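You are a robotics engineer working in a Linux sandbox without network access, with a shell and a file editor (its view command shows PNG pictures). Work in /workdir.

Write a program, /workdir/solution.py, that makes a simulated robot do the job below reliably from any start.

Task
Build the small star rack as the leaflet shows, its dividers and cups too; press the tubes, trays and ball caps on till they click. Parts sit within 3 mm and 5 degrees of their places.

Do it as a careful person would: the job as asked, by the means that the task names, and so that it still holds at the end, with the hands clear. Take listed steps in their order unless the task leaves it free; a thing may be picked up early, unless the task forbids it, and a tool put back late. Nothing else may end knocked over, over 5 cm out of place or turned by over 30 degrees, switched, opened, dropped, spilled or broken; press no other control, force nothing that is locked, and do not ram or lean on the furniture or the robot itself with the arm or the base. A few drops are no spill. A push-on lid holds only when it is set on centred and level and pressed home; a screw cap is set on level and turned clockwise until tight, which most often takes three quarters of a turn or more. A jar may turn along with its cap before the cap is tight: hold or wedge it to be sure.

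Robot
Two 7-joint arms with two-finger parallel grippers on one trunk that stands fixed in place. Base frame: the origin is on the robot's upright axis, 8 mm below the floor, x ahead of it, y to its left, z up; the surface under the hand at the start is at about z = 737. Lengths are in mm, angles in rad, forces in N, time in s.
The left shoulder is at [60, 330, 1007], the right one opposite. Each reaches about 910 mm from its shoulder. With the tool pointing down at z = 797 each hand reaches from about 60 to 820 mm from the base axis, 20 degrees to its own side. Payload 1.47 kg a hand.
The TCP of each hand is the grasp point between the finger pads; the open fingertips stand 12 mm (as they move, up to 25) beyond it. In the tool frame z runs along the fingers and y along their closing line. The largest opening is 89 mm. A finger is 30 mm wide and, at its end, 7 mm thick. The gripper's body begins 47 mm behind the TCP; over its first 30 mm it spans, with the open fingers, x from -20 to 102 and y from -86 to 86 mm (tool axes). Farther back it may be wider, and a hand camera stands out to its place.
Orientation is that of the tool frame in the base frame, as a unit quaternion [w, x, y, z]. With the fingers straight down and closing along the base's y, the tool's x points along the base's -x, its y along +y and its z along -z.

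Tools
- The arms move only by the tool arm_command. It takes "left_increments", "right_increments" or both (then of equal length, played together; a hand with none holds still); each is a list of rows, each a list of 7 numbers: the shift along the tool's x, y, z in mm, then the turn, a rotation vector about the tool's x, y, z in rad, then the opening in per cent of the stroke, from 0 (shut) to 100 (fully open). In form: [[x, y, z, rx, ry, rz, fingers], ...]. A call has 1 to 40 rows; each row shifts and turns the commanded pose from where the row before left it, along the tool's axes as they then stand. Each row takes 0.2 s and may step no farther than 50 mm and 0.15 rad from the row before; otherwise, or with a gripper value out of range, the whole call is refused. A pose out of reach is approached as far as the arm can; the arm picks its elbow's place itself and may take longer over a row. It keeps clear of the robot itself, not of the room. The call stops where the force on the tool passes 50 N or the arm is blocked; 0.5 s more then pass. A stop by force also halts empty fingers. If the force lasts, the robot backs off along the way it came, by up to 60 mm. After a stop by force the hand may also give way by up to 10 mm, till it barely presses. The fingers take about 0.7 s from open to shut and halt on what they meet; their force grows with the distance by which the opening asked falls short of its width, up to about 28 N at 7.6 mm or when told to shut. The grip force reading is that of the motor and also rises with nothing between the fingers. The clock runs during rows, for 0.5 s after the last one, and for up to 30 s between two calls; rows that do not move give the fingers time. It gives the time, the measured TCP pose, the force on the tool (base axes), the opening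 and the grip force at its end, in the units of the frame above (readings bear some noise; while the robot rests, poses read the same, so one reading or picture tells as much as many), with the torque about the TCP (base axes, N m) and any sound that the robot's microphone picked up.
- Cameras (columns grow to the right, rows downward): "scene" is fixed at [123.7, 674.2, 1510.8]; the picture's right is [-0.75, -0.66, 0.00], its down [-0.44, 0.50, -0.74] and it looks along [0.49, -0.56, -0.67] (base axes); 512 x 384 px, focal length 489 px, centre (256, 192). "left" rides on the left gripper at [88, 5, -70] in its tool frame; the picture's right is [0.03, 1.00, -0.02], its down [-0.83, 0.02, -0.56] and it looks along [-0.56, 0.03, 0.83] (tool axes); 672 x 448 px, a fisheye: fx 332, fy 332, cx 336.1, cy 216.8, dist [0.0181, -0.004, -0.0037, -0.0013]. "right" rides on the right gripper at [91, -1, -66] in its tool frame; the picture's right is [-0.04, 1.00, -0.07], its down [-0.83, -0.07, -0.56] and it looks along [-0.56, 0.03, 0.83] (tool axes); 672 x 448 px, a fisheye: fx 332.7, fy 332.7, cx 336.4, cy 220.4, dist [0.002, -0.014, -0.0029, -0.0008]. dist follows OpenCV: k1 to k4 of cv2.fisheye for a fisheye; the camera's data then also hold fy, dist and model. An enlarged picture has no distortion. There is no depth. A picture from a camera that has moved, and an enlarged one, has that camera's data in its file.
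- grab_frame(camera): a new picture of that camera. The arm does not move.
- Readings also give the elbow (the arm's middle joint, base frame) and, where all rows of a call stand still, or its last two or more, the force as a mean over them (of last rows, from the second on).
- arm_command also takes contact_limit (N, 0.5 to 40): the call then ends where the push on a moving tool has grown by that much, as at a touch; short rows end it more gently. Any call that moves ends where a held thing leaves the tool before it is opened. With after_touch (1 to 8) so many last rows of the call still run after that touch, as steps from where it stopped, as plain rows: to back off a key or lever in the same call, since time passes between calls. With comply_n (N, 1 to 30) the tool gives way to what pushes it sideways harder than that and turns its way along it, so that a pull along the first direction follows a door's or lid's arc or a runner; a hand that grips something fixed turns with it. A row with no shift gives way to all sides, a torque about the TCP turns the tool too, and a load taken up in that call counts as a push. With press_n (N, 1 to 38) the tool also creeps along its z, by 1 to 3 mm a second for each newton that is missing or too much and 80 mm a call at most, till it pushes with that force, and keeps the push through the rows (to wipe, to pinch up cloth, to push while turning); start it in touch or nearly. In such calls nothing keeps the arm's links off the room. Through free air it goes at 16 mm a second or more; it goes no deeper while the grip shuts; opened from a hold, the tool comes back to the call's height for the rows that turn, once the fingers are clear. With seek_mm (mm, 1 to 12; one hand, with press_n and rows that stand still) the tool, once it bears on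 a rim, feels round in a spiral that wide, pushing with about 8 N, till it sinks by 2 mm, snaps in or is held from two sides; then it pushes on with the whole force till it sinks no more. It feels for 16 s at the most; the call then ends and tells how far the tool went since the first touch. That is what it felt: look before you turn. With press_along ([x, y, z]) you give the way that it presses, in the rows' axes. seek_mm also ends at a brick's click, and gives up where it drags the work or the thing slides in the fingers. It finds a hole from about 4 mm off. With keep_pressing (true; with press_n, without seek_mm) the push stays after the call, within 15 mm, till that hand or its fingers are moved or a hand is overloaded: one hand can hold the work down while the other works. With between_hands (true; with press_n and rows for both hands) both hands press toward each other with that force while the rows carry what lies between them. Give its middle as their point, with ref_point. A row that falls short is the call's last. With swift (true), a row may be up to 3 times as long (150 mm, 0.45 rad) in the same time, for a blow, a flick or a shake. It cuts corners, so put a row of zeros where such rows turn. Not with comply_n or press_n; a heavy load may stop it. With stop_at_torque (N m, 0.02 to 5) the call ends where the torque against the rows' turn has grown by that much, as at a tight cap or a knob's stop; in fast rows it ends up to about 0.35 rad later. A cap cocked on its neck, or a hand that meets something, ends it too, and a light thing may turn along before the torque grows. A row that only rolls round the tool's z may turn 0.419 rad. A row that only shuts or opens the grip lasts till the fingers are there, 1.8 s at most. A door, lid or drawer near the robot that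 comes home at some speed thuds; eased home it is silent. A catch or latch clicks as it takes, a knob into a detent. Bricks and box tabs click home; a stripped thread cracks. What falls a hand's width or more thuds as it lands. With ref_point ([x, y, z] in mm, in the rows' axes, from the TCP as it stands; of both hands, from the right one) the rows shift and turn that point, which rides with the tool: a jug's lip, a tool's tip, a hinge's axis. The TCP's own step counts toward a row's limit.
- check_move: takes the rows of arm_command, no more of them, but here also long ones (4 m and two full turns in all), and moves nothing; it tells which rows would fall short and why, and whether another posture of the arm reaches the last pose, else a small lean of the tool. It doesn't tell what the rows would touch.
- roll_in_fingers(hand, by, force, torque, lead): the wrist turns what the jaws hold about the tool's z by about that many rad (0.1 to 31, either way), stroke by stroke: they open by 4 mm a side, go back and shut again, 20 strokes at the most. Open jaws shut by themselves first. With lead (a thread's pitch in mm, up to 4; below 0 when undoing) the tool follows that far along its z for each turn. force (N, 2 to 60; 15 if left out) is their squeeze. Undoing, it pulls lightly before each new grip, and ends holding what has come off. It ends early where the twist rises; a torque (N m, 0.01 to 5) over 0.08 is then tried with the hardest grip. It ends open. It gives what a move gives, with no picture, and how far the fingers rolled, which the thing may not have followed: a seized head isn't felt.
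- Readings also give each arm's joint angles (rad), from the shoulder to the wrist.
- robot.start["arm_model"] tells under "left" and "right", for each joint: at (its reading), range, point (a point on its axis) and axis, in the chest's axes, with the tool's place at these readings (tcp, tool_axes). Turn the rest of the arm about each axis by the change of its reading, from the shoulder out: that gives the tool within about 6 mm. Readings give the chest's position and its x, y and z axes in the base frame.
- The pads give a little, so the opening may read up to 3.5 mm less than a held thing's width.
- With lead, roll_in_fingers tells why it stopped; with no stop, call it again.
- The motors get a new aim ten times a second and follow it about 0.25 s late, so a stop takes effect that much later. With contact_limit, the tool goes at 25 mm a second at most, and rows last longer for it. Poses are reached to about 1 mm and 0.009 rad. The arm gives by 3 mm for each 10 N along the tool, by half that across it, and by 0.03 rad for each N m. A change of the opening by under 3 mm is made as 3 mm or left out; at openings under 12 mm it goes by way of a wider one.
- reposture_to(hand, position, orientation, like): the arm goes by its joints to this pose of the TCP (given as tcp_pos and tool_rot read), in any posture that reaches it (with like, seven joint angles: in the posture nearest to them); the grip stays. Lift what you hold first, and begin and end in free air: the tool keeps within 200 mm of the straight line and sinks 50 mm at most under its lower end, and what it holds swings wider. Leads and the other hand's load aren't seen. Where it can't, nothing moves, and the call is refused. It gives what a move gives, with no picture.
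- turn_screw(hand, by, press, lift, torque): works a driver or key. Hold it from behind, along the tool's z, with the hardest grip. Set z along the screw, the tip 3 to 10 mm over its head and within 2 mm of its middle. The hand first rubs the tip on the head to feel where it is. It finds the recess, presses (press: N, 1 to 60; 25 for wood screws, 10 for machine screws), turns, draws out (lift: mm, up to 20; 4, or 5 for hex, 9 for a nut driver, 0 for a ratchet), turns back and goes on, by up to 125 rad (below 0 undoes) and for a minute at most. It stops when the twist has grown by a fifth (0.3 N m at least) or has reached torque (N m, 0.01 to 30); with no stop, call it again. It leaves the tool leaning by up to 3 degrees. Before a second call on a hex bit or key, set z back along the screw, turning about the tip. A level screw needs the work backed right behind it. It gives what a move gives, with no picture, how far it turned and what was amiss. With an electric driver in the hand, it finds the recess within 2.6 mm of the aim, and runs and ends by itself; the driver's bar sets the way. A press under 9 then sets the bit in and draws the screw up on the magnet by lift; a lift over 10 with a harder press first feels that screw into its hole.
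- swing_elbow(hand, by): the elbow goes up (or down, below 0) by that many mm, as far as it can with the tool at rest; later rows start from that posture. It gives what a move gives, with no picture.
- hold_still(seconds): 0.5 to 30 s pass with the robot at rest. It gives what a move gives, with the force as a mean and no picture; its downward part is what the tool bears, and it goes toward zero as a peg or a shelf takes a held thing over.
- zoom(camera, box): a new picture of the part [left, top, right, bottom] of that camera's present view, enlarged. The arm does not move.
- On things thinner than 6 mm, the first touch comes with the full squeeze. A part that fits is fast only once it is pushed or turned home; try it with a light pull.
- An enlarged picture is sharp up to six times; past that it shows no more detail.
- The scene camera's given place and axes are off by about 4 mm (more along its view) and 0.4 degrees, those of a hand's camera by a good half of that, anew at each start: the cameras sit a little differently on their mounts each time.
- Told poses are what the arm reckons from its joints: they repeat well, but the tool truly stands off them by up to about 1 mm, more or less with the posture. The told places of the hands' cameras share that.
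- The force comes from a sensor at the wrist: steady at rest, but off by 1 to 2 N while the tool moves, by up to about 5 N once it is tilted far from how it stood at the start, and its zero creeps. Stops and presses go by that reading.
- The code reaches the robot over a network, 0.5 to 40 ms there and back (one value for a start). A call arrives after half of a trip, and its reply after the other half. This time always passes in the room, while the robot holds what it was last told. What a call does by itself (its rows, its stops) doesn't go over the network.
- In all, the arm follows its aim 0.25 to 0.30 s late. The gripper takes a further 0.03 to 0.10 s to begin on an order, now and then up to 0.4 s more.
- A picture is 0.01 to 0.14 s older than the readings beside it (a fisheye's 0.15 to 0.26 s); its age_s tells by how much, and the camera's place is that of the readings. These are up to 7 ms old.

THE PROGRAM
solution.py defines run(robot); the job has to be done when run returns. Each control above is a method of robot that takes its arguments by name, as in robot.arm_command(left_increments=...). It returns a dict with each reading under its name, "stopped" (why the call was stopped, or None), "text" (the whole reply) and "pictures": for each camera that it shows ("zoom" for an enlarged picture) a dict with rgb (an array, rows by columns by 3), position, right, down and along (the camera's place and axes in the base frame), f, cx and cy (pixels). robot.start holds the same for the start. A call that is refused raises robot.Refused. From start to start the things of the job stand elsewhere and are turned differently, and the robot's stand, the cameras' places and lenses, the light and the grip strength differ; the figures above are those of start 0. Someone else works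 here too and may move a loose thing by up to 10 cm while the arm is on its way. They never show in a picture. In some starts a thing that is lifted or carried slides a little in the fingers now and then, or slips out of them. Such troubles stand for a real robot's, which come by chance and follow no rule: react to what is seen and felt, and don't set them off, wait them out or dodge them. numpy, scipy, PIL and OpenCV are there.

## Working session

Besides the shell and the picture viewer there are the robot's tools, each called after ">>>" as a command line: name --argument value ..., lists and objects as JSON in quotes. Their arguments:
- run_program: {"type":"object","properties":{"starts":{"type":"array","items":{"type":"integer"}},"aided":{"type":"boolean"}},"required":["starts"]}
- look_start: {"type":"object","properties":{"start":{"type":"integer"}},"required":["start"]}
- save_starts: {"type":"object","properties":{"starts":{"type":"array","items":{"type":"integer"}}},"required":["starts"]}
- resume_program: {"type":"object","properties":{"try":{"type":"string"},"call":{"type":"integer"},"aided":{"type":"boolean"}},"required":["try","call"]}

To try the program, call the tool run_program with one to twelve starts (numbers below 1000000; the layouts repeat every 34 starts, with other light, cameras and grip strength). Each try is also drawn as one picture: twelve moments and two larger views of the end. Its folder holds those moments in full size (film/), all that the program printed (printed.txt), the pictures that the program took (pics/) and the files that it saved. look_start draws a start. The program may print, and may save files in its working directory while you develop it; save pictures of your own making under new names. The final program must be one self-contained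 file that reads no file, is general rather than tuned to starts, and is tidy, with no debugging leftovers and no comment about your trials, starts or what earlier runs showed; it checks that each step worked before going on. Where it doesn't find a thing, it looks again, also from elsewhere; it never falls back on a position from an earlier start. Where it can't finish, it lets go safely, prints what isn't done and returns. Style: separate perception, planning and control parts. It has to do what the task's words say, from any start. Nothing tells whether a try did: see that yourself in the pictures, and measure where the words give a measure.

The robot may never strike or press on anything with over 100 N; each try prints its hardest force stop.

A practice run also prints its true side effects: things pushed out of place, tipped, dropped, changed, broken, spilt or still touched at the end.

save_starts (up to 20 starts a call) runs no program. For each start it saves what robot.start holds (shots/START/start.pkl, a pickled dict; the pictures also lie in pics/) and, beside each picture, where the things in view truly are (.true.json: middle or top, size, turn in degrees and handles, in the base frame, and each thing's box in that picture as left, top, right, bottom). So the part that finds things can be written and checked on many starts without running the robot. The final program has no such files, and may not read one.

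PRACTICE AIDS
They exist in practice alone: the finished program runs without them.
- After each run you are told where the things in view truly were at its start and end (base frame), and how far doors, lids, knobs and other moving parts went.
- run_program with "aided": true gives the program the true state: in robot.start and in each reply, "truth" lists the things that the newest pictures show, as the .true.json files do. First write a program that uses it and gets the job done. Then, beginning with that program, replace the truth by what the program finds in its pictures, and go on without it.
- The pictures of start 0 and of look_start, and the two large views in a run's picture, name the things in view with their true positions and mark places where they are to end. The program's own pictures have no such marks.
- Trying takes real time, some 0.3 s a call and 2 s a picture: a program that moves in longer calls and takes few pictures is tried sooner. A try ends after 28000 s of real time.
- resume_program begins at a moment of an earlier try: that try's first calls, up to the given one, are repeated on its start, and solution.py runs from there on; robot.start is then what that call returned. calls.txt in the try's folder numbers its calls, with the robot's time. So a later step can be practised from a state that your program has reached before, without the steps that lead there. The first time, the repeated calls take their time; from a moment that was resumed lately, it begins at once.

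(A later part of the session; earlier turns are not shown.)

```bash
cd /workdir && cat src/75_* src/80_*; cat dev/tap.py
```

```text
# ======================================================================================
# CONTROL: looking, taking, putting and pressing
# ======================================================================================

# Half the width (mm) of an enlarged picture of each kind, and how far over its seat each first meets the rack.
CLOSE_UP = {"tray": 125, "divider": 75, "tube": 48, "cap": 32, "cup": 55}
ENTRY = {"tray": PEG, "divider": RIM - FLOOR_TOP, "tube": PEG, "cap": PEG, "cup": 16.0}
HOVER = 16.0
NUDGES = np.array([(0, 0, 0)] * 3 + [(0.7, 0, 0), (-0.7, 0, 0), (0, 0, 0), (0.3, 1, 0), (-0.3, -1, 0), (0, 0, 0)])
# Where to press each push fit, one spot after the other till it clicks.
PRESS_SPOTS = {"tray": [(x, y, FLOOR_TOP) for x, y in ((0, 0), (25, 0), (-25, 0), (0, 18), (0, -18))],
               "tube": [Z * TUBE_LENGTH] * 3, "cap": [Z * (BALL_HEIGHT + BALL_RADIUS)] * 3}
TOUCH, PRESS = 4.0, (14.0, 23.0, 31.0, 37.0, 42.0)


class Hands:
    """Both arms at work on a scene; one works while the other rests."""

    def __init__(self, robot, scene):
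        self.scene = scene
        self.arms = [Arm(robot, side) for side in ("left", "right")]
        self.hint = scene.board[:3, 3]

    @property
    def loads(self):
        return [arm.load.part for arm in self.arms if arm.load]

    def terrain(self, without=None):
        return Terrain(self.scene.board, self.scene.others(without))

    def other(self, arm):
        return self.arms[arm is self.arms[0]]

    def rest(self, arm):
        if arm.busy:
            arm.follow(plan_route(arm, self.terrain(), arm.rest))
            if abs(arm.joints[2]) > 0.8:
                arm.unwind()
            if not arm.load and arm.asked < STROKE:
                arm.set_opening(STROKE)
            arm.busy = False

    def travel(self, arm, goal, opening=None):
        """Brings a hand to a goal; an arm that winds itself up on the way starts anew from its rest pose."""
        self.rest(self.other(arm))
        for again in (False, True):
            route = plan_route(arm, self.terrain(), goal, opening)
            if again or len(route) < 4 or arm.can_follow(route):
                arm.busy = True
                if opening is not None:
                    arm.asked = opening
                arm.follow(route)
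                if again or len(route) < 4 or not arm.wound:
                    return
            self.rest(arm)

    def lift_clear(self, arm, least=0.0):
        """Goes straight up till the fingers, and what they hold, are over everything near them."""
        points = hand_points(arm, round(arm.opening))[0]
        if arm.load:
            points = np.vstack([points, apply(arm.load.held, HULLS[arm.load.part.kind])])
        rise = max(self.terrain().rise_in_transit(apply(arm.aim, points), 6) + 5, least)
        if rise > 1:
            arm.move(shifted(arm.aim, Z * min(rise, 90)), 9)

    def view_of(self, target, distance, way=-Z, spin=None):
        """Brings a camera to where it sees a target, and gives that arm."""
        arm, tool = plan_look(self.arms, self.terrain(), target, distance, way, spin)
        self.travel(arm, tool, None if arm.load else STROKE)
        return arm

    def survey(self):
        """Looks over the whole table, and finds the board and the parts."""
        rows = [(370, 340), (590, 360), (590, 120), (370, 110), (370, -110), (590, -120), (590, -360), (370, -340)]
        views = [self.view_of(np.array((x, y, BOARD_GUESS)), 360, spin=math.pi).look() for x, y in rows]
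        board = find_board(views)
        if board.support < 0.2:
            raise Trouble("the board is not to be seen")
        self.scene.board = shifted(board.at, Z * 1.5)
        self.scene.find(views)
        self.scene.level_board()
        self.search(lambda: not self.scene.missing(), views, 6)

    def search(self, found, views=(), most=12):
        """Looks, each time where least has been seen, till found() holds; tells whether it does."""
        views = list(views)
        for count in range(most):
            if found():
                break
            spot = self.scene.least_seen(views, self.hint)
            ways = [-Z] + [unit((math.cos(side), math.sin(side), -1.3)) for side in count + np.arange(6)]
            built = Shape()
            for part in self.scene.built:
                built.add_solids(part.shape, part.at)
            way = min(ways, key=lambda way: built.hides(spot + grid(steps(40, 20), steps(40, 20), [0]), spot - 330 * way).mean())
            views.append(self.view_of(spot, 330 if count % 3 < 2 else 250, way).look())
            self.scene.find(views[-8:], self.loads, spot, (230, 280))
        return found()

    def examine(self, arm, part):
        """Fits a loose part from close by, and sees whether its neighbours are still where they were."""
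        wide = arm.look()
        self.scene.forget_moved(wide, part)
        if not self.scene.refit(part, [wide if part.kind == "tray" else arm.look(part.middle, CLOSE_UP[part.kind] + 6)]):
            self.scene.parts.remove(part)
            self.hint = part.middle
            raise Trouble(f"the {part} is not where it was")
        if self.scene.missing(self.loads):
            self.scene.find([wide], self.loads, part.middle, (200, 200))

    def side_views(self, arm, target, radius, landmark=None):
        """What the resting arm sees of a target, lined up by a part of known pose or else by the working hand."""
        view, hand = self.other(arm).look(target, radius), hand_shape(arm.opening, arm.mount)
        agrees = landmark is None and register(view.mask(self.scene.parts), hand, arm.at)
        view.hand.add_solids(hand, arm.at)
        return [view] if agrees or (landmark and register(view.mask(self.scene.others(landmark)), landmark.shape, landmark.at)) else []

    def look_at_load(self, arm, from_side=False):
        """Measures how the hand holds its load, and gives the views of the hand's own camera."""
        load, radius = arm.load, CLOSE_UP[arm.load.part.kind] + 6
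        middle = apply(arm.at @ load.held, PROBES[load.part.kind].mean(0))
        views = [arm.look()]
        if load.part.kind in ROUND:
            views.append(arm.look(middle - 8 * Z, radius))
        aside = self.side_views(arm, middle, radius) if from_side else []
        fit = fit_held(load, [view.mask(self.scene.parts) for view in views + aside])
        if fit.support < SURE or not load.grasp.fits(arm.opening):
            raise Slipped(arm)
        if aside or load.part.kind != "divider":
            load.held = inverse(views[0].tool) @ fit.at
        load.part.at = arm.at @ load.held
        return views

    def pick_up(self, part, goal):
        """Takes a loose part so that it can go to a goal, and gives the arm; None if no arm can do that."""
        arm = None
        for _ in range(4):
            terrain = self.terrain(part)
            pick = plan_pick(self.arms, terrain, part, goal)
            if pick is None:
                return None
            lowest = apply(pick.tool, hand_points(pick.arm, round(pick.grasp.opening))[0])[:, 2].min()
            over = shifted(pick.tool, Z * max(APPROACH, terrain.top + TUBE_LENGTH + 12 - lowest))
            distance, angle = gap_between(pick.arm.aim, over)
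            if pick.arm is arm and distance < 14 and angle < 0.3:
                break
            arm = pick.arm
            self.travel(arm, over, pick.grasp.opening)
            self.examine(arm, part)
        arm = pick.arm
        self.travel(arm, over, pick.grasp.opening)
        self.hint, part.views = part.middle, []
        if arm.feel(pick.tool, TOUCH + 1) > 3.5:
            raise Trouble(f"the fingers met something on their way to the {part}")
        self.scene.parts.remove(part)
        arm.set_opening(0)
        arm.load = Load(part, pick.grasp, inverse(pick.tool) @ part.at)
        arm.load.held[:3, 3] += (arm.aim[:3, 3] - arm.at[:3, 3]) @ arm.at[:3, :3] * (1, 0, 1)
        if not pick.grasp.fits(arm.opening):
            slipped = Slipped(arm)
            arm.set_opening(max(pick.grasp.opening, arm.opening + 4))
            raise slipped
        self.lift_clear(arm)
        self.look_at_load(arm)
        return arm

    def carry_over(self, arm, goal, height):
        """Brings the load to a height over a goal."""
        tool = plan_put(arm, self.terrain(), goal)
        if tool is None:
            raise Trouble(f"the {arm.load.part} can't be put down as it is held")
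        self.travel(arm, shifted(tool, Z * height))

    def tool_for(self, arm, goal):
        """The tool pose nearest to the present one that puts the load at a goal."""
        load = arm.load
        return nearest_like(load.part.kind, goal, arm.aim @ load.held) @ inverse(load.held)

    def let_go(self, arm):
        """Opens the fingers and rises; the load is then part of the scene again."""
        load, arm.load = arm.load, None
        load.part.at = arm.at @ load.held
        self.scene.parts.append(load.part)
        arm.set_opening(load.grasp.opening)
        self.lift_clear(arm)

    def set_down(self, arm, goal):
        """Puts the load down on the board."""
        self.carry_over(arm, goal, TUBE_LENGTH + 14)
        self.look_at_load(arm, True)
        tool = self.tool_for(arm, goal)
        arm.move(shifted(tool, Z * (TUBE_LENGTH + 8)))
        self.hint = goal[:3, 3]
        if arm.feel(shifted(tool, Z * 5), TOUCH) > 8:
            raise Trouble(f"the {arm.load.part} met something on its way down")
        if not arm.stopped:
            arm.feel(shifted(tool, -Z * 5), TOUCH - 1.5, 1.5)
        self.let_go(arm)

    def see_rack(self, arm, views, without=None):
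        if not self.scene.fit_rack(views, [arm.load.part] if arm.load else [], without):
            raise Trouble("the rack is not where it was")

    def seat(self, arm, seat):
        """Lowers the load into its seat in the rack, and lets go."""
        scene, part, clicks = self.scene, arm.load.part, arm.clicks
        entry = ENTRY[part.kind]
        self.carry_over(arm, scene.rack @ seat, entry + HOVER)
        for nudge in NUDGES:
            self.see_rack(arm, self.look_at_load(arm, True))
            tool = self.tool_for(arm, scene.rack @ shifted(seat, nudge))
            distance, angle = gap_between(arm.aim, shifted(tool, Z * (entry + HOVER)))
            if distance > 7 or angle > 0.09:
                self.carry_over(arm, scene.rack @ seat, entry + HOVER)
                continue
            arm.settle(shifted(tool, Z * (entry + 2.5)))
            entered = not arm.feel(shifted(tool, Z * (entry - 7)), TOUCH, 1.5)
            if entered and arm.feel(shifted(tool, Z * (3.5 if part.kind == "cap" else -1)), TOUCH, 2.5) < 5:
                part.seat = inverse(scene.rack) @ nearest_like(part.kind, scene.rack @ seat, part.at)
                part.home = arm.clicks > clicks
                self.let_go(arm)
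                scene.move_rack(scene.rack)
                return
            arm.move(shifted(arm.aim, Z * (tool[2, 3] + entry + HOVER - arm.aim[2, 3])), 6)
        raise Trouble(f"the {part} does not go into its place")

    def check_seated(self, arm, part):
        """Looks at a part in the rack, and tells how far its most displaced point is from the seat."""
        views = [arm.look()]
        self.see_rack(arm, views, None if part.kind == "tray" else part)
        if part.kind != "tray":
            views += self.side_views(arm, part.middle, 85, self.scene.top_tray)
        fit = self.scene.fit_seated(part, views)
        if fit.support < SURE:
            self.scene.parts.remove(part)
            self.hint = part.middle
            raise Trouble(f"the {part} did not stay in its place")
        return length(apply(inverse(part.at) @ fit.at, HULLS[part.kind]) - HULLS[part.kind]).max()

    def press(self, part, spot):
        """Presses a spot of a part down with shut fingertips, and tells whether there was a click."""
        arm, tool = plan_press(self.arms, self.terrain(), apply(part.at, spot))
        self.travel(arm, shifted(tool, Z * 15), 0)
        before, clicks = apply(part.at, spot), arm.clicks
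        self.see_rack(arm, [arm.look()])
        tool = shifted(tool, apply(part.at, spot) - before)
        arm.move(shifted(tool, Z * 9), 5)
        idle = arm.force
        if arm.feel(shifted(tool, -Z * 6), TOUCH - 1, 2.0):
            arm.bear_down(PRESS, idle)
        arm.move(shifted(tool, Z * 15), 6)
        return arm.clicks > clicks

    def finish(self, part):
        """Presses a seated part home where it is a push fit, and checks it."""
        if not any(self.press(part, spot) for spot in PRESS_SPOTS.get(part.kind, [])):
            self.check_seated(next(arm for arm in self.arms if arm.busy), part)
        part.home = True


# ======================================================================================
# THE JOB
# ======================================================================================

SPARE_TRIES = 5


class Job:
    def __init__(self, robot):
        self.scene = Scene()
        self.hands = Hands(robot, self.scene)

    def open_seats(self, step):
        taken = [part.seat[:3, 3] for part in self.scene.built if step.takes(part)]
        return [seat for seat in step.seats if all(length(seat[:3, 3] - place) > 10 for place in taken)]

    def done(self, step):
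        return not self.open_seats(step) and all(part.home for part in self.scene.built if step.takes(part))

    def candidates(self, step):
        """The loose parts that a step takes; missing ones are looked for first."""
        scene, hands = self.scene, self.hands
        if scene.missing():
            hands.search(lambda: not scene.missing(), most=3)
        if not hands.search(lambda: any(step.takes(part) for part in scene.loose)):
            raise Trouble(f"no {step.colour} {step.kind} is to be found")
        return [part for part in scene.loose if step.takes(part)]

    def relay(self, part, goal, later=None):
        """Moves a loose part to a spot from where it can go to its goal."""
        rest = plan_relay(self.hands.arms, self.scene, part, goal, later)
        arm = None if rest is None else self.hands.pick_up(part, rest)
        if arm is None:
            raise Trouble(f"no hand can get at the {part}")
        self.hands.set_down(arm, rest)

    def fetch(self, part, goal):
        """Takes a part for a goal, by way of a stopover if need be, and gives the arm that holds it."""
        for _ in range(3):
            if part.kind == "cap" and not part.views:
                self.hands.examine(self.hands.view_of(part.middle, 210), part)
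            arm = self.hands.pick_up(part, goal)
            if arm:
                return arm
            self.relay(part, goal)
        raise Trouble(f"the {part} can't be brought to its place")

    def terrain_before(self, step, rack, without):
        """The terrain as it will be when the last part of a step is fetched."""
        steps_done = LEAFLET[:LEAFLET.index(step) + 1]
        built = [Part(done.colour, done.kind, rack @ seat) for done in steps_done[:-1] for seat in done.seats]
        later = [part for part in self.scene.loose if part is not without and any(other.takes(part) for other in LEAFLET[len(steps_done):])]
        return Terrain(self.scene.board, built + later)

    def clear_round(self, rack, base):
        """Moves away the parts that are in the way of the rack, or that it would shut in as it grows."""
        for part in self.scene.loose:
            gap = outside_rack(rack[None], apply(part.at, HULLS[part.kind]))[0]
            if part is not base and part in self.scene.parts and gap < (8 if part.kind == "divider" and base else 130):
                step = [step for step in LEAFLET if step.takes(part)][-1]
                later, goal = self.terrain_before(step, rack, part), rack @ step.seats[0]
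                if gap < 8 or not any(stays_in_reach(self.hands.arms, part, rack @ seat, later) for seat in step.seats):
                    try:
                        self.relay(part, goal, later)
                    except Trouble as trouble:
                        self.recover(trouble)

    def lay_base(self, step):
        """Puts the base tray where the rack can be built."""
        hands, base = self.hands, self.candidates(step)[0]
        site = choose_site(hands.arms, self.scene, base)
        if gap_between(site, base.at)[0] > 0:
            self.clear_round(site, base)
            arm = self.fetch(base, site)
            hands.set_down(arm, site)
            hands.examine(arm, base)
        base.seat, base.home = pose(), True

    def add_part(self, step):
        """Builds one more part of a step in."""
        scene, hands = self.scene, self.hands
        part = next((part for part in scene.built if not part.home), None)
        if part is None:
            if step.kind == "tube" and len(self.open_seats(step)) == len(step.seats):
                self.clear_round(scene.rack, None)
            parts, seats = self.candidates(step), self.open_seats(step)
            i, j = choose_pair(hands.arms, scene, parts, [scene.rack @ seat for seat in seats])
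            part = parts[i]
            hands.seat(self.fetch(part, scene.rack @ seats[j]), seats[j])
        if not part.home:
            hands.finish(part)

    def recover(self, trouble):
        """Gets the hands clear and empty after a trouble."""
        hands = self.hands
        if isinstance(trouble, Slipped):
            hands.hint = trouble.where
        for arm in hands.arms:
            if arm.busy:
                hands.lift_clear(arm)
            if arm.load:
                step = next(step for step in LEAFLET if step.takes(arm.load.part) and not self.done(step))
                rest = plan_unload(hands.arms, arm, self.scene, self.scene.rack @ step.seats[0] if self.scene.built else arm.load.part.at)
                if rest is None:
                    raise Trouble(f"there is no room to put the {arm.load.part} down")
                hands.set_down(arm, rest)

    def work_on(self, step):
        trouble, spare = None, SPARE_TRIES
        while trouble or not self.done(step):
            try:
                if trouble:
                    self.recover(trouble)
                    trouble = None
                elif step is LEAFLET[0]:
                    self.lay_base(step)
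                else:
                    self.add_part(step)
            except Trouble as new:
                print(f"Step {LEAFLET.index(step) + 1}: {new}.")
                trouble, spare = new, spare - 1
                if spare < 0:
                    raise

    def build(self):
        self.hands.survey()
        for step in LEAFLET:
            self.work_on(step)

    def leave(self):
        for arm in self.hands.arms:
            self.hands.rest(arm)


def run(robot):
    job = Job(robot)
    try:
        job.build()
    except Trouble as trouble:
        print(f"Stopped: {trouble}.")
    job.leave()
    undone = [f"{number} ({step.colour} {step.kind})" for number, step in enumerate(LEAFLET, 1) if not job.done(step)]
    print("Steps not done: " + ", ".join(undone) if undone else "The rack is built.")




# ---------------------------------------------------------------- dev tap (not in the final build)
import pickle, time, traceback, os
np.set_printoptions(precision=1, suppress=True, linewidth=200)
_T = dict(t=0, n=0, log=open('log.txt', 'w'), fits=[], k=0, truth=None)
def _log(*a): print('%6.1f #%d' % (_T['t'], _T['n']), *a, file=_T['log'], flush=True)
def _p(t): return '%s r%s' % (t[:3, 3], turn_of(t) / DEG)
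def _d(a, b): return '%s r%s' % (a[:3, 3] - b[:3, 3], turn_of(a @ inverse(b)) / DEG)
class _Tap:
    def __init__(s, r): s.r = r; s.start = r.start; s.Refused = r.Refused
    def __getattr__(s, k):
        def f(**kw):
            r = getattr(s.r, k)(**kw); _T['n'] += 1; _T['t'] = r.get('t', _T['t']); _T['reply'] = r
            if r.get('heard'): _log('   HEARD', r['heard'])
            if r.get('stopped') and 'as much as was asked' not in r['stopped']: _log('   STOP', r['stopped'])
            if k == 'check_move':
                if 'every row is in reach' not in r['text']: _log('   CHECK', r['text'][:300].replace('\n', ' '))
            elif k not in ('arm_command', 'zoom', 'grab_frame'): _log('   ', k, {a: b for a, b in kw.items() if np.size(b) < 8})
            return r
        return f
def _wrap(owner, name, before=None, after=None):
    old = owner[name] if isinstance(owner, dict) else getattr(owner, name)
    def new(*a, **kw):
        if before: before(*a, **kw)
        r = old(*a, **kw)
        if after: after(r, *a, **kw)
        return r
    owner.__setitem__(name, new) if isinstance(owner, dict) else setattr(owner, name, new)
def _rec(tag, views, **kw):
    _T['k'] += 1
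    _T['fits'].append(dict(k=_T['k'], tag=tag, views=[dict(v.meta, solids=(v.blockers.frames, v.blockers.halves, v.blockers.rounds)) for v in views if hasattr(v, 'meta')], **kw))
    return 'f%d' % _T['k']
def _look_after(v, arm, *a, **k):
    v.meta = dict(n=_T['n'], side=arm.side, camera=v.camera, told=v.told, tool=v.tool, focal=v.focal, centre=v.centre, lens=v.lens, opening=arm.opening, mount=arm.mount)
    cv2.imwrite('v%04d.jpg' % _T['n'], v.rgb[..., ::-1], [cv2.IMWRITE_JPEG_QUALITY, 96, cv2.IMWRITE_JPEG_SAMPLING_FACTOR, cv2.IMWRITE_JPEG_SAMPLING_FACTOR_444])
_G = globals()
_wrap(Arm, 'look', after=_look_after)
_wrap(Arm, 'feel', after=lambda r, s, goal, force, *a: _log('   feel', s.side[0], force, 'left %.1f' % r, 'off', _d(s.at, goal), 'F', s.force))
_wrap(Chain, 'give', lambda s, q, f: _log('      F', np.array(_T['reply'][('left' if s.shoulder[1] > 0 else 'right') + '_wrist_force']), np.array(_T['reply'][('left' if s.shoulder[1] > 0 else 'right') + '_tcp_pos'])))
_wrap(Arm, 'settle', lambda s, g: _T.__setitem__('n0', _T['n']), lambda r, s, g: _log('   settle', _T['n'] - _T['n0'], _d(s.at, g)))
def _reg0(v, *a): _T['cam'] = v.camera
def _reg1(ok, v, *a): v.meta['camera'] = v.camera; _log('   register', ok, 's%.2f' % _T['sup'], (v.camera - _T['cam'])[:3, 3])
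_wrap(_G, 'register', _reg0, _reg1)
_wrap(Arm, 'set_opening', after=lambda r, s, w: _log('   opening', w, '->', s.opening, 'F', s.force))
_wrap(Arm, 'follow', after=lambda r, s, poses: _log('   go', s.side[0], len(poses), s.at[:3, 3], 'tilt %d spin %d' % (angle_between(s.at[:3, 2], -Z) / DEG, spin_of(s.at) / DEG), 'err', _d(s.at, poses[-1]), 'q3 %.1f' % s.joints[2]))
_wrap(_G, 'fit_held', after=lambda f, load, views: _log('   held', load.part.kind, _rec('held', views, kind=load.part.kind, at=f.at, prior=views[0].tool @ load.held, pad=load.grasp.pad, width=load.grasp.width), 's%.2f n%d' % (f.support, f.count), 'moved', _d(pose(-load.grasp.pad) @ inverse(views[0].tool) @ f.at @ inverse(load.held) @ pose(load.grasp.pad), pose())))
def _refit0(s, part, views): _T['was'] = part.at; _T['old'] = list(part.views)
_wrap(Scene, 'refit', _refit0, lambda ok, s, part, views: _log('   refit', part, _rec('refit', _T['old'] + views, kind=part.kind, at=part.at, prior=_T['was']), ok, 's%.2f' % edge_support(part.shape, part.at, views).support, part.at[:3, 3], 'tilt %.0f' % (tilt_of(part.at) / DEG), 'moved', _d(part.at, _T['was'])))
def _rack0(s, *a, **k): _T['was'] = s.rack
def _rack1(ok, s, views, also=(), without=None):
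    top = max((p for p in s.built if p.kind == 'tray' and p is not without), key=lambda p: p.seat[2, 3])
    _log('   rack', _rec('rack', views, kind='tray', at=top.at, prior=_T['was'] @ top.seat), ok, 's%.2f' % _T['sup'], 'moved', _d(top.at, _T['was'] @ top.seat), 'tilt %.2f' % (tilt_of(s.rack) / DEG))
_wrap(_G, 'refine_pose', after=lambda f, *a, **k: _T.__setitem__('sup', f.support))
_wrap(Scene, 'fit_rack', _rack0, _rack1)
_wrap(Scene, 'fit_seated', after=lambda f, s, part, views: _log('   seated', part, _rec('seated', views, kind=part.kind, at=f.at, prior=part.at), 's%.2f n%d' % (f.support, f.count), 'off', _d(inverse(part.at) @ f.at, pose())))
def _find0(s, *a, **k): _T['parts'] = list(s.parts)
_wrap(Scene, 'find', _find0, lambda r, s, views, *a, **k: _log('find', _rec('find', views, board=s.board, parts=[(p.colour, p.kind, p.at, p.seat) for p in _T['parts']], args=a[1:], new=[(p.colour, p.kind, p.at) for p in s.parts if p not in _T['parts']]), '; '.join('%s %s t%d' % (p, p.middle.round(), tilt_of(p.at) / DEG) for p in s.parts if p not in _T['parts']), 'missing', s.missing()))
_wrap(Scene, 'forget_moved', _find0, lambda r, s, view, target: [_log('   FORGOT', p, p.middle, _rec('forgot', [view.mask(s.parts)], kind=p.kind, at=p.at, prior=p.at)) for p in _T['parts'] if p not in s.parts])
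_wrap(_G, 'plan_pick', after=lambda p, arms, t, part, goal: _log(' pick?', part, part.middle.round(), p and '%s grasp %d cost %.1f' % (p.arm.side, GRASPS[part.kind].index(p.grasp), p.cost)))
_wrap(_G, 'choose_site', after=lambda r, arms, s, base: _log('site', _p(r), 'from', _p(base.at), 'board', _p(s.board)))
for _n in ('set_down', 'seat', 'press', 'finish', 'search'): _wrap(Hands, _n, lambda *a, _n=_n, **k: _log(' ' + _n.upper()))
for _n in ('relay', 'recover'): _wrap(Job, _n, lambda s, a, *b, _n=_n: _log(_n.upper(), a))
def _state(job):
    import copy
    d = dict(board=job.scene.board, parts=[(p.colour, p.kind, p.at, p.seat, p.home) for p in job.scene.parts], arms=[(a.mount, a.told_mount, a.aim, a.asked, a.busy, a.lens.__dict__ | dict(rgb=None, tones=None, _field=None, _open=None, hand=None, blockers=None)) for a in job.hands.arms], model={k: job.hands.arms[0].robot.start[k] for k in ('arm_model', 'chest position', 'chest axes')})
    _T.setdefault('states', {})[_T['n']] = d
def _add0(job, step): _state(job); _log('== STEP', LEAFLET.index(step) + 1, step.colour, step.kind, 'cpu %.0f' % time.process_time())
_wrap(Job, 'add_part', _add0); _wrap(Job, 'lay_base', _add0)
_run = run
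def run(robot):
    t0 = time.time()
    try: _run(_Tap(robot))
    except Exception: print(traceback.format_exc()[-1500:]); _log(traceback.format_exc())
    pickle.dump(dict(fits=_T['fits'], states=_T.get('states')), open('fits.pkl', 'wb')); print('wall %.0f sim %.0f cpu %.0f calls %d' % (time.time() - t0, _T['t'], time.process_time(), _T['n']))
```

```bash
cd /workdir && cat dev/ed.py mkres st lg dev/dv.py dev/fv.py; ls runs | tail -30; cat dev/t_plan.py
```

```text
import glob,re
def _f(k): return glob.glob('/workdir/src/%s*.py'%k)[0] if str(k).isdigit() else k
def sub(k,a,b):
    f=_f(k); s=open(f).read(); assert s.count(a)==1,(f,s.count(a),a); open(f,'w').write(s.replace(a,b))
def put(k,name,new):
    """replace the def/class called name (any indent) by new text ('' deletes)"""
    f=_f(k); L=open(f).read().split('\n'); hits=[i for i,l in enumerate(L) if re.match(r'\s*(def|class) %s\\b'%name,l) or re.match(r'\s*(def|class) %s[(:]'%name,l)]
    assert len(hits)==1,(f,name,hits); i=hits[0]; ind=len(L[i])-len(L[i].lstrip()); j=i+1
    while j<len(L) and (not L[j].strip() or len(L[j])-len(L[j].lstrip())>ind): j+=1
    if new.strip():
        while not L[j-1].strip(): j-=1
    L[i:j]=new.strip('\n').split('\n') if new.strip() else []; open(f,'w').write('\n'.join(L))
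#!/bin/bash
# mkres RUN START CALL : build a program that resumes from the job state saved at that call
cd /workdir
python - $1 $2 $3 <<'PY'
import sys,pickle,base64
r=pickle.load(open('/workdir/runs/%03d_start%s/fits.pkl'%(int(sys.argv[1]),sys.argv[2]),'rb'))['states']
if int(sys.argv[3]) not in r: print('states at',list(r)); sys.exit(1)
open('tmp/res.py','w').write('''
import base64
_S = pickle.loads(base64.b64decode(%r))
def _arm_init(s, robot, side):
    mount, told, aim, asked, busy, lens = _S['arms'][side == 'right']
    s.robot, s.side, s.chain, s.load, s.busy, s.clicks = robot, side, Chain(_S['model'], side), None, busy, 0
    s.read(robot.hold_still(seconds=0.5)); s.aim, s.asked, s.mount, s.told_mount = aim, asked, mount, told
    s.lens = View.__new__(View); s.lens.__dict__.update(lens)
Arm.__init__ = _arm_init
def _survey(s):
    s.scene.board = _S['board']
    for c, k, at, seat, home in _S['parts']:
        p = Part(c, k, at); p.seat, p.home = seat, home; s.scene.parts.append(p)
Hands.survey = _survey
''' % base64.b64encode(pickle.dumps(r[int(sys.argv[3])])))
PY
[ $? = 0 ] && cat $4 </dev/null >> tmp/res.py && ./mk tmp/res.py
#!/usr/bin/env python
# st RUN [starts]: one line per start: per part the seat attempts (mm left at each stop), presses, events
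import sys,glob,re
for d in sorted(glob.glob('/workdir/runs/%03d_start*'%int(sys.argv[1])),key=lambda s:int(s.split('start')[-1])):
    s=d.split('start')[-1]
    if sys.argv[2:] and s not in sys.argv[2:]: continue
    out=''; mode=None
    for l in open(d+'/log.txt'):
        m=re.search(r'STEP (\d+) \w+ (\w+)',l)
        if m: out+=' %s%s:'%(m[1],m[2][:2]); mode=None
        for k,c in (('SEAT',''),('PRESS','P'),('SET_DOWN','D'),('FINISH',''),('HAND_OVER','H'),('DRAG','G')):
            if ' '+k in l: mode=k; out+=c
        if 'RELAY' in l: out+='(R%s)'%l.split()[-1][:3]
        if 'RECOVER' in l: out+='<X%d>'%float(l.split()[0])
        if 'HEARD' in l: out+='!'*l.count('snap')+'[thud]'*('thud' in l)
        if 'CHECK' in l: out+='c'
        if 'reposture' in l: out+='u'
        if 'FORGOT' in l: out+='f'
        if mode=='SEAT':
            if 'settle' in l: out+='s'
            m=re.search(r'feel . \S+ left (\S+)',l)
            if m and float(m[1])>0: out+='%d'%round(float(m[1]))
            elif m: out+='.'
        m=re.search(r'seated.*s(\S+) n\d+ off \[(.*?)\] r\[(.*?)\]',l)
        if m:
            a,b=(max(abs(float(x)) for x in m[k].split()) for k in (2,3))
            if a>1.6 or b>2 or float(m[1])<.6: out+='{s%s %.1f %.1f}'%(m[1],a,b)
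    print(s,out)
#!/bin/bash
# lg RUN START FROM TO [all]: log lines between two times
f=$(printf "/workdir/runs/%03d_start%s/log.txt" $1 $2)
awk -v a=${3:-0} -v b=${4:-99999} '($1+0>=a && $1+0<=b) || $2 !~ /^#/' $f | { if [ -z "$5" ]; then grep -v "   go \|SEARCH\|   opening"; else cat; fi; } | sed -E 's/ +/ /g; s/\[ /[/g; s/ \]/]/g; s/-0\. /0 /g; s/([0-9])\. /\1 /g' | cut -c1-${W:-170}
"""dev helper: loads src parts into one namespace"""
import glob,pickle,json,sys,time,os
for _f in sorted(glob.glob('/workdir/src/*.py')): exec(compile(open(_f).read(),_f,'exec'))
np.set_printoptions(precision=2,suppress=True,linewidth=170)
def load(*runs):
    return {r[:3]+p['name']:p for r in runs for p in pickle.load(open(f'/workdir/runs/{r}/shots.pkl','rb'))}
def save(f,ims,cols=None):
    cols=cols or len(ims); h=max(i.shape[0] for i in ims); w=max(i.shape[1] for i in ims)
    M=np.zeros((h*((len(ims)+cols-1)//cols),w*cols,3),np.uint8)
    for k,i in enumerate(ims): M[k//cols*h:k//cols*h+i.shape[0],k%cols*w:k%cols*w+i.shape[1]]=i if i.ndim==3 else i[...,None]
    cv2.imwrite(f if f[0]=='/' else '/workdir/tmp/'+f,M[...,::-1])
def overlay(view,items,s=1,crop=None,most=1500):
    im=cv2.resize(view.rgb,None,fx=s,fy=s,interpolation=cv2.INTER_CUBIC); allp=[]
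    for k,(sh,at) in enumerate(items):
        p,t=visible_edges(sh,at,view,most)
        if len(p)==0: continue
        u=(view.project(apply(at,p))+0.5)*s-0.5; allp.append(u)
        for q in np.round(u).astype(int): im[q[1],q[0]]=[(0,255,255),(255,255,255),(0,255,0)][0]
    if crop and allp:
        u=np.vstack(allp); lo=np.maximum(u.min(0)-crop,0).astype(int); hi=(u.max(0)+crop).astype(int); im=im[lo[1]:hi[1],lo[0]:hi[0]]
    return im
def fitdims(make,P,free,obs,iters=8,reaches=None,percam=(0.3,0.03),handeye=True,posesig=None,verbose=True):
    """obs: list of dict(at=pose, views=[View]); fits the dims, the poses, a common hand-eye change and small per-view changes"""
    P=dict(P); reaches=reaches or [2,1.5,1,1,0.7,0.5,0.4,0.4,0.3,0.3]
    views=[v for o in obs for v in o['views']]; nv=len(views); nd=len(free); no=len(obs); n=nd+6*no+6+6*nv
    HE=np.zeros(6); PV=np.zeros((nv,6)); base=[v.camera.copy() for v in views]; P0=dict(P)
    for reach in reaches:
        N=np.zeros((n,n)); g=np.zeros(n); res=[]; j=0
        for io,o in enumerate(obs):
            at=o['at']; mk=o.get('make',make); sh=mk(P); alt=[mk({**P,k:P[k]+1e-4}) for k in free]
            for v in o['views']:
                eye=apply(inverse(at),v.eye); p,t=sh.outline(eye)
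                ok=v.holds(v.project(apply(at,p)),6)&(length(np.cross(unit(p-eye),t))>0.3); idx=np.flatnonzero(ok); idx=idx[~sh.hides(p[idx],eye)]; idx=idx[~v.blockers.hides(apply(at,p[idx]),v.eye,1.0)]
                if len(idx)>5:
                    W=apply(at,p[idx]); off,w,sl=edge_terms(v,W,t[idx]@at[:3,:3].T,reach)
                    J=np.zeros((len(idx),n))
                    for k,a in enumerate(alt):
                        q=a.outline(eye)[0]
                        if len(q)==len(p): J[:,k]=(sl*((q[idx]-p[idx])@at[:3,:3].T)).sum(1)*1e4
                    J[:,nd+6*io:nd+6*io+6]=(sl[:,None]@Freedom(at,[1]*3,[1]*3).slopes(W))[:,0]
                    c=-(sl[:,None]@Freedom(v.camera,[1]*3,[1]*3).slopes(W))[:,0]
                    J[:,nd+6*no:nd+6*no+6]=c; J[:,nd+6*no+6+6*j:nd+6*no+12+6*j]=c
                    w=w*0.2; N+=J.T@(J*w[:,None]); g+=J.T@(w*off); res.append(np.sqrt((w*off**2).sum()/w.sum()))
                j+=1
        sig=np.r_[[3]*nd,np.tile(posesig if posesig is not None else [5,5,5,.05,.05,.1],no),([2]*3+[.005]*3) if handeye else [1e-4]*3+[1e-6]*3,np.tile([percam[0]]*3+[percam[1]*DEG]*3,nv)]
        cur=np.r_[[P[k]-P0[k] for k in free],np.zeros(6*no),HE,PV.ravel()]
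        N+=np.diag(sig**-2.); g-=cur/sig**2; d=np.linalg.solve(N,g)
        for k,name in enumerate(free): P[name]+=d[k]
        for io,o in enumerate(obs): e=d[nd+6*io:nd+6*io+6]; o['at']=o['at']@pose(e[:3],turn(e[3:]))
        HE+=d[nd+6*no:nd+6*no+6]; PV+=d[nd+6*no+6:].reshape(-1,6)
        for v,b,e in zip(views,base,PV): v.camera=b@pose(HE[:3]+e[:3],turn(HE[3:]+e[3:]))
    sd=np.sqrt(np.diag(np.linalg.inv(N)))
    if verbose:
        print('rms',np.round(res,2)); print(' '.join('%s=%.2f(%.2f)'%(k,P[k],s) for k,s in zip(free,sd)))
        print('handeye',HE[:3],HE[3:]/DEG,'perview rms',np.sqrt((PV[:,:3]**2).mean(0)),np.sqrt((PV[:,3:]**2).mean(0))/DEG)
        for o in obs: print('pose',o['at'][:3,3],turn_of(o['at'])/DEG)
    return P,pose(HE[:3],turn(HE[3:])),PV
def survey(run):
    d=pickle.load(open(f'/workdir/runs/{run}/survey.pkl','rb')); views=[]
    for o in d['views']:
        v=View(o['picture'],inverse(o['told'])@o['mount']); v.tool=v.told@inverse(o['told']); v.hand=Shape().add(hand_shape(o['opening'],o['mount']),v.tool); v.mask([]); v.side=o['side']; views.append(v)
    return views,d
def rundir(r):
    g=glob.glob('/workdir/runs/%03d_start%s'%(int(r.split(':')[0]),r.split(':')[1])); return g[0]
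def mkview(d,m):
    rgb=cv2.imread('%s/v%04d.jpg'%(d,m['n']))[...,::-1].copy(); T=m['told']
    pic=dict(rgb=rgb,right=T[:3,0],down=T[:3,1],along=T[:3,2],position=T[:3,3],f=m['focal'][0],fy=m['focal'][1],cx=m['centre'][0]+.5,cy=m['centre'][1]+.5)
    if m['lens'] is not None: pic.update(dist=m['lens'],model='fisheye')
    v=View(pic); v.camera=m['camera']; v.tool=m['tool']; v.hand.add_solids(hand_shape(m['opening'],m['mount']),v.tool); v.blockers.frames,v.blockers.halves,v.blockers.rounds=m['solids']; v.meta=m
    return v
def fits(r,tag=None,kind=None,ks=None):
    d=rundir(r); out=[]
    for f in pickle.load(open(d+'/fits.pkl','rb'))['fits']:
        if (tag and f['tag']!=tag) or (kind and f.get('kind')!=kind) or (ks and f['k'] not in ks): continue
        f['views']=[mkview(d,m) for m in f['views']]; out.append(f)
    return out
exec(open('/workdir/dev/dv.py').read())
# usage: fv.py RUN:START k... ; overlays of logged fits
ims=[]; r=None
for a in sys.argv[1:]:
    if ':' in a: r=a; continue
    raw=a.endswith('r'); last=a.rstrip('r').endswith('z'); k=int(a.rstrip('rz'))
    for f in fits(r,ks=[k]):
        for v in f['views'][-1:] if last else f['views']:
            items=[(SHAPES[f['kind']],f['at'])] if 'kind' in f else [(SHAPES[p[1]],p[2]) for p in f['parts']+f['new']]
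            im=overlay(v,[] if raw else items,1,most=900)
            if im.shape[0]>448: im=cv2.resize(im,None,fx=448/im.shape[0],fy=448/im.shape[0],interpolation=cv2.INTER_AREA)
            cv2.putText(im,'%s f%d %s'%(r,k,f['tag']),(5,15),0,.5,(255,255,255)); ims.append(im)
save('a.png',ims,min(len(ims),2 if max(i.shape[1] for i in ims)>500 else 3))
008_start0
009_start0
010_start1
010_start10
010_start13
010_start16
010_start17
010_start18
010_start19
010_start2
010_start4
010_start6
010_start7
010_start8
011_start0
011_start1
012_start0
012_start1
012_start2
012_start4
013_start1
014_start0
014_start1
014_start2
014_start4
015_start4
016_start0
016_start1
016_start2
016_start4
exec(open('/workdir/dev/dv.py').read())
import copy
data,boards=pickle.load(open('/workdir/tmp/col.pkl','rb'))
found={}
for t in 'abc': found.update({k:v for k,v in pickle.load(open(f'/workdir/tmp/found{t}.pkl','rb')).items() if k not in found or t!='c'})
class FakeArm:
    def __init__(s,d,side):
        s.side=side; s.chain=Chain(d['start'],side); s.mount=[o['mount'] for o in d['views'] if o['side']==side][0]; s.load=None; s.busy=False; s.opening=s.asked=30
        s.home=pose((330,480*(1 if side=='left' else -1),1100),tool_axes(-Z,math.pi)); s.put(s.home)
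    def put(s,T): s.aim=s.at=T; s.joints=s.chain.solve(T[None])[0][0]
class L: pass
def sim(run):
    d=pickle.load(open(f'/workdir/runs/{run}/survey.pkl','rb')); arms=[FakeArm(d,s) for s in ('left','right')]
    sc=Scene(); sc.board=shifted(boards[run],Z*1.5); sc.parts=[Part(*p) for p in found[run]]; rows=[0]; out=[]
    def go(arm,T):
        for a in arms:
            if a is not arm and a.busy: rows[0]+=len(plan_route(a,Terrain(sc.board,sc.parts),a.home)); a.put(a.home); a.busy=False
        arm.busy=True; r=plan_route(arm,Terrain(sc.board,sc.parts),T); rows[0]+=len(r)
        g=np.array([gap_between(a,b) for a,b in zip([arm.aim]+r,r)]); assert g[:,0].max()<50 and g[:,1].max()<.15,g.max(0)
        arm.put(T)
    def move(part,goal,tag):
        pk=plan_pick(arms,Terrain(sc.board,sc.others(part)),part,goal)
        if pk is None: return False
        a=pk.arm; a.opening=a.asked=pk.grasp.opening; go(a,shifted(pk.tool,Z*60)); sc.parts.remove(part); a.load=Load(part,pk.grasp,inverse(pk.grasp.tool))
        T=plan_put(a,Terrain(sc.board,sc.parts),goal); go(a,shifted(T,Z*(55 if part.kind=='divider' else 35))); part.at=T@a.load.held; a.load=None; sc.parts.append(part)
        out.append('%s%s%s%.1f(%d,%d)'%(tag,part.kind[:3],a.side[0].upper(),pk.cost,angle_between(pk.tool[:3,2],-Z)/DEG+.5,angle_between(T[:3,2],-Z)/DEG+.5)); return True
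    def bring(part,goal):
        for _ in range(3):
            if move(part,goal,''): return True
            rest=plan_relay(arms,sc,part,goal)
            if rest is None or not move(part,rest,'RELAY'): break
        out.append('FAIL'+part.kind+str(part.middle.round())); part.at=goal; return False
    t0=time.time(); base=sc.parts[0]; site=choose_site(arms,sc,base); out.append('site %s %.0f from %s'%(site[:2,3].round(),yaw_of(site)/DEG,base.at[:2,3].round()))
    for p in sc.others(base):
        if outside_rack(site[None],apply(p.at,HULLS[p.kind]))[0]<8:
            ghost=Part('pink','tray',site); rest=plan_relay(arms,sc,p,site@pose((88,60,260)),Terrain(sc.board,sc.others(p)+[ghost])); move(p,rest,'CLEAR')
    if site is not base.at and gap_between(site,base.at)[0]>0: bring(base,site)
    base.seat=pose()
    for step in LEAFLET[1:]:
        seats=list(step.seats)
        while seats:
            parts=[p for p in sc.loose if step.takes(p)]; i,j=choose_pair(arms,sc,parts,[sc.rack@s for s in seats]); part=parts[i]; seat=seats.pop(j); bring(part,sc.rack@seat); part.seat=inverse(sc.rack)@part.at
            spots={'tube':[Z*70],'cap':[Z*28],'tray':np.c_[POSTS,[60]*4]}.get(step.kind,[])
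            for s in spots:
                a,T=plan_press(arms,Terrain(sc.board,sc.parts),apply(part.at,s)); a.opening=a.asked=0; go(a,shifted(T,Z*15)); tl=angle_between(T[:3,2],-Z)/DEG
                if tl>2: out.append('p%d'%tl)
    print(run[9:],'%.0fs rows %d'%(time.time()-t0,rows[0]),' '.join(out),flush=True)
for run in sys.argv[1:] or list(found):
    try: sim(run)
    except Trouble as e:
        import traceback; print(run,traceback.format_exc()[-600:])
```

```bash
cd /workdir && ls runs/016_start0 | grep -v '^v' ; ls runs/016_start0/film; df -h /workdir | tail -1; du -sh runs
```

```text
calls.txt
film
film.png
fits.pkl
log.txt
pics
printed.txt
solution.py
00_0s.png
01_41s.png
02_88s.png
03_131s.png
04_185s.png
05_233s.png
06_323s.png
07_401s.png
08_555s.png
09_768s.png
10_851s.png
11_991s.png
/dev/vda        252G  2.6G   79G   4% /
1.1G	runs
```

View /workdir/runs/016_start0/film.png

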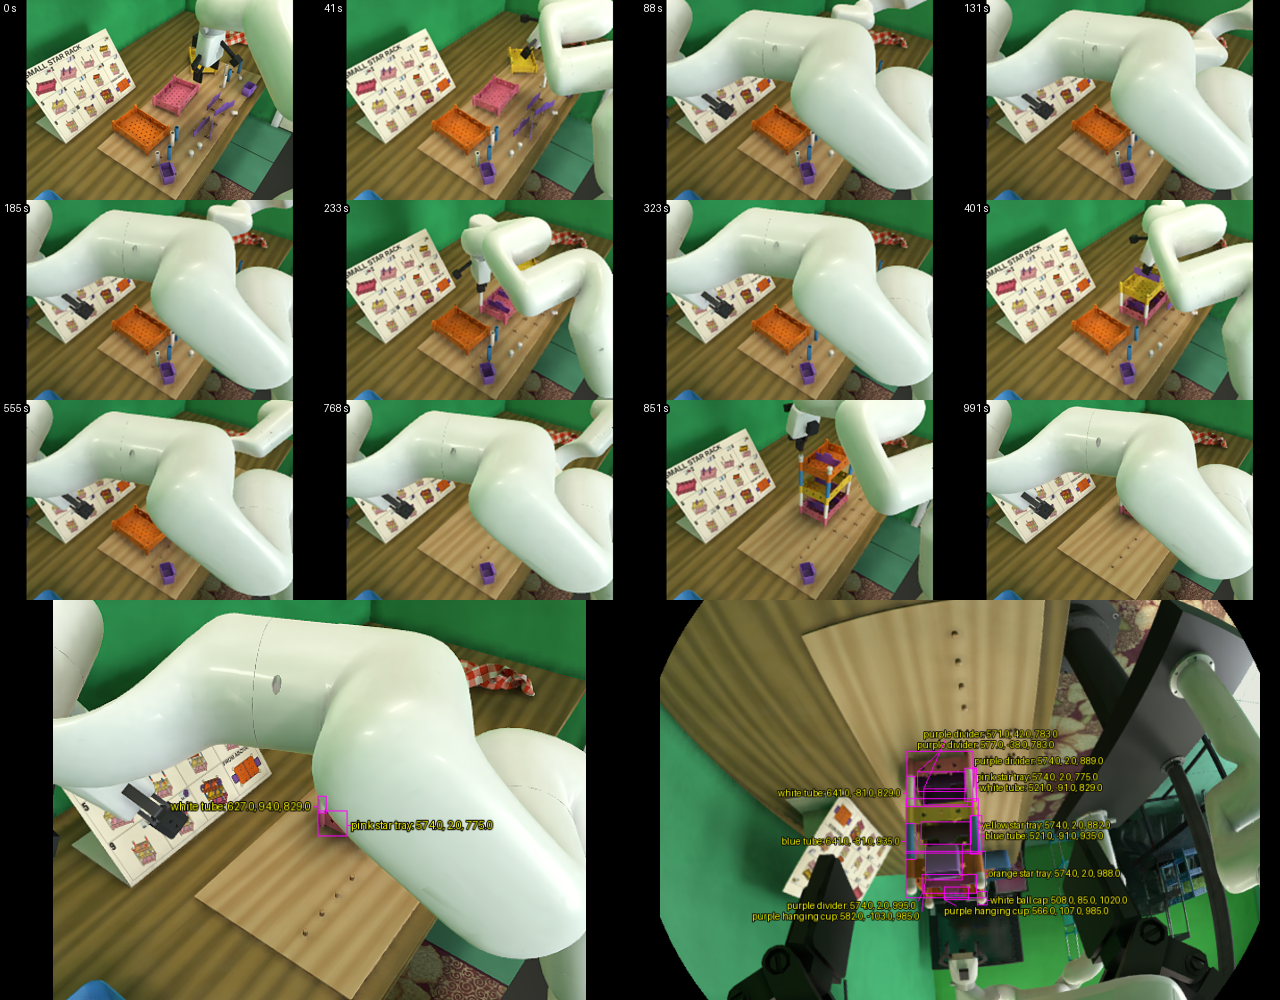

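```bash
cd /workdir && ./st 16; cat runs/016_start{1,2,4}/printed.txt
```

```text
0 uu 1tr:D 2di:s.. 2di:s.2 3tu:s.2P! 3tu:s..P! 3tu:s.3P! 3tu:s.2P! 4tr:s6s.3P! 5di:s.1 6tu:s.3P! 6tu:s..P! 6tu:s.2P! 6tu:s..P! 7tr:s..P! 8di:s.. 9ca:s..P! 9ca:s..P! 9ca:s..P! 9ca:s5s..P! 10cu:s..{s0.82 1.3 2.2} 10cu:s..
1 u 1tr:(Rcap)DD 2di:s.2 2di:s.. 3tu:s6s.2P! 3tu:s7s6s6s.4P! 3tu:s.2P! 3tu:s.2P! 4tr:s.4P! 5di:s.. 6tu:s.2P! 6tu:s.3P! 6tu:s.4P! 6tu:s3s4s4s..P! 7tr:s..P! 8di:s8s7s7s9s.4 9ca:[thud]<X774> 9ca:s4s..P! 9ca:u(Rcap)<X851> 9ca:(Rcap)u<X895> 9ca:(Rcap)<X895> 9ca:(Rcap)<X895> 9ca:(Rcap)
2 u 1tr:(Rcap)DD 2di:s.. 2di:s.. 3tu:(Rcap)Dus5s.2P! 3tu:s..P! 3tu:s5s7s6s.3P! 3tu:s..P! 4tr:s.2P! 5di:s.. 6tu:s.2P! 6tu:s..P! 6tu:s..P! 6tu:s..P! 7tr:s.7s12s6s.8s12s12s12s12s15<X757><X757><X757><X757><X757>
4 u 1tr:uD 2di:s.4{s0.83 2.0 1.3} 2di:s.2{s0.79 4.5 2.1} 3tu:s.2P! 3tu:s.3P! 3tu:s.3P! 3tu:s.3P! 4tr:s.3P! 5di:s.. 6tu:s4s4s5s5s5s.2P! 6tu:s.2P! 6tu:s.2P! 6tu:s5s5s.2P! 7tr:<X638> 7tr:s.4P! 8di:s.. 9ca:c<X722> 9ca:c<X736> 9ca:c<X749> 9ca:c<X763> 9ca:c<X777> 9ca:c
Step 9: the white cap is not in the left hand.
Step 9: no hand can get at the white cap.
Step 9: no hand can get at the white cap.
Step 9: no hand can get at the white cap.
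Step 9: no hand can get at the white cap.
Step 9: no hand can get at the white cap.
Stopped: no hand can get at the white cap.
Steps not done: 9 (white cap), 10 (purple cup)
wall 1345 sim 920 cpu 98 calls 708
Step 7: the orange tray does not go into its place.
Step 7: there is no room to put the orange tray down.
Step 7: there is no room to put the orange tray down.
Step 7: there is no room to put the orange tray down.
Step 7: there is no room to put the orange tray down.
Step 7: there is no room to put the orange tray down.
Stopped: there is no room to put the orange tray down.
Steps not done: 7 (orange tray), 8 (purple divider), 9 (white cap), 10 (purple cup)
wall 1143 sim 762 cpu 70 calls 601
Step 7: the orange tray is not where it was.
Step 9: the left arm fell short.
Step 9: the left arm fell short.
Step 9: the left arm fell short.
Step 9: the left arm fell short.
Step 9: the left arm fell short.
Step 9: the left arm fell short.
Stopped: the left arm fell short.
Steps not done: 9 (white cap), 10 (purple cup)
wall 1124 sim 798 cpu 68 calls 615
```

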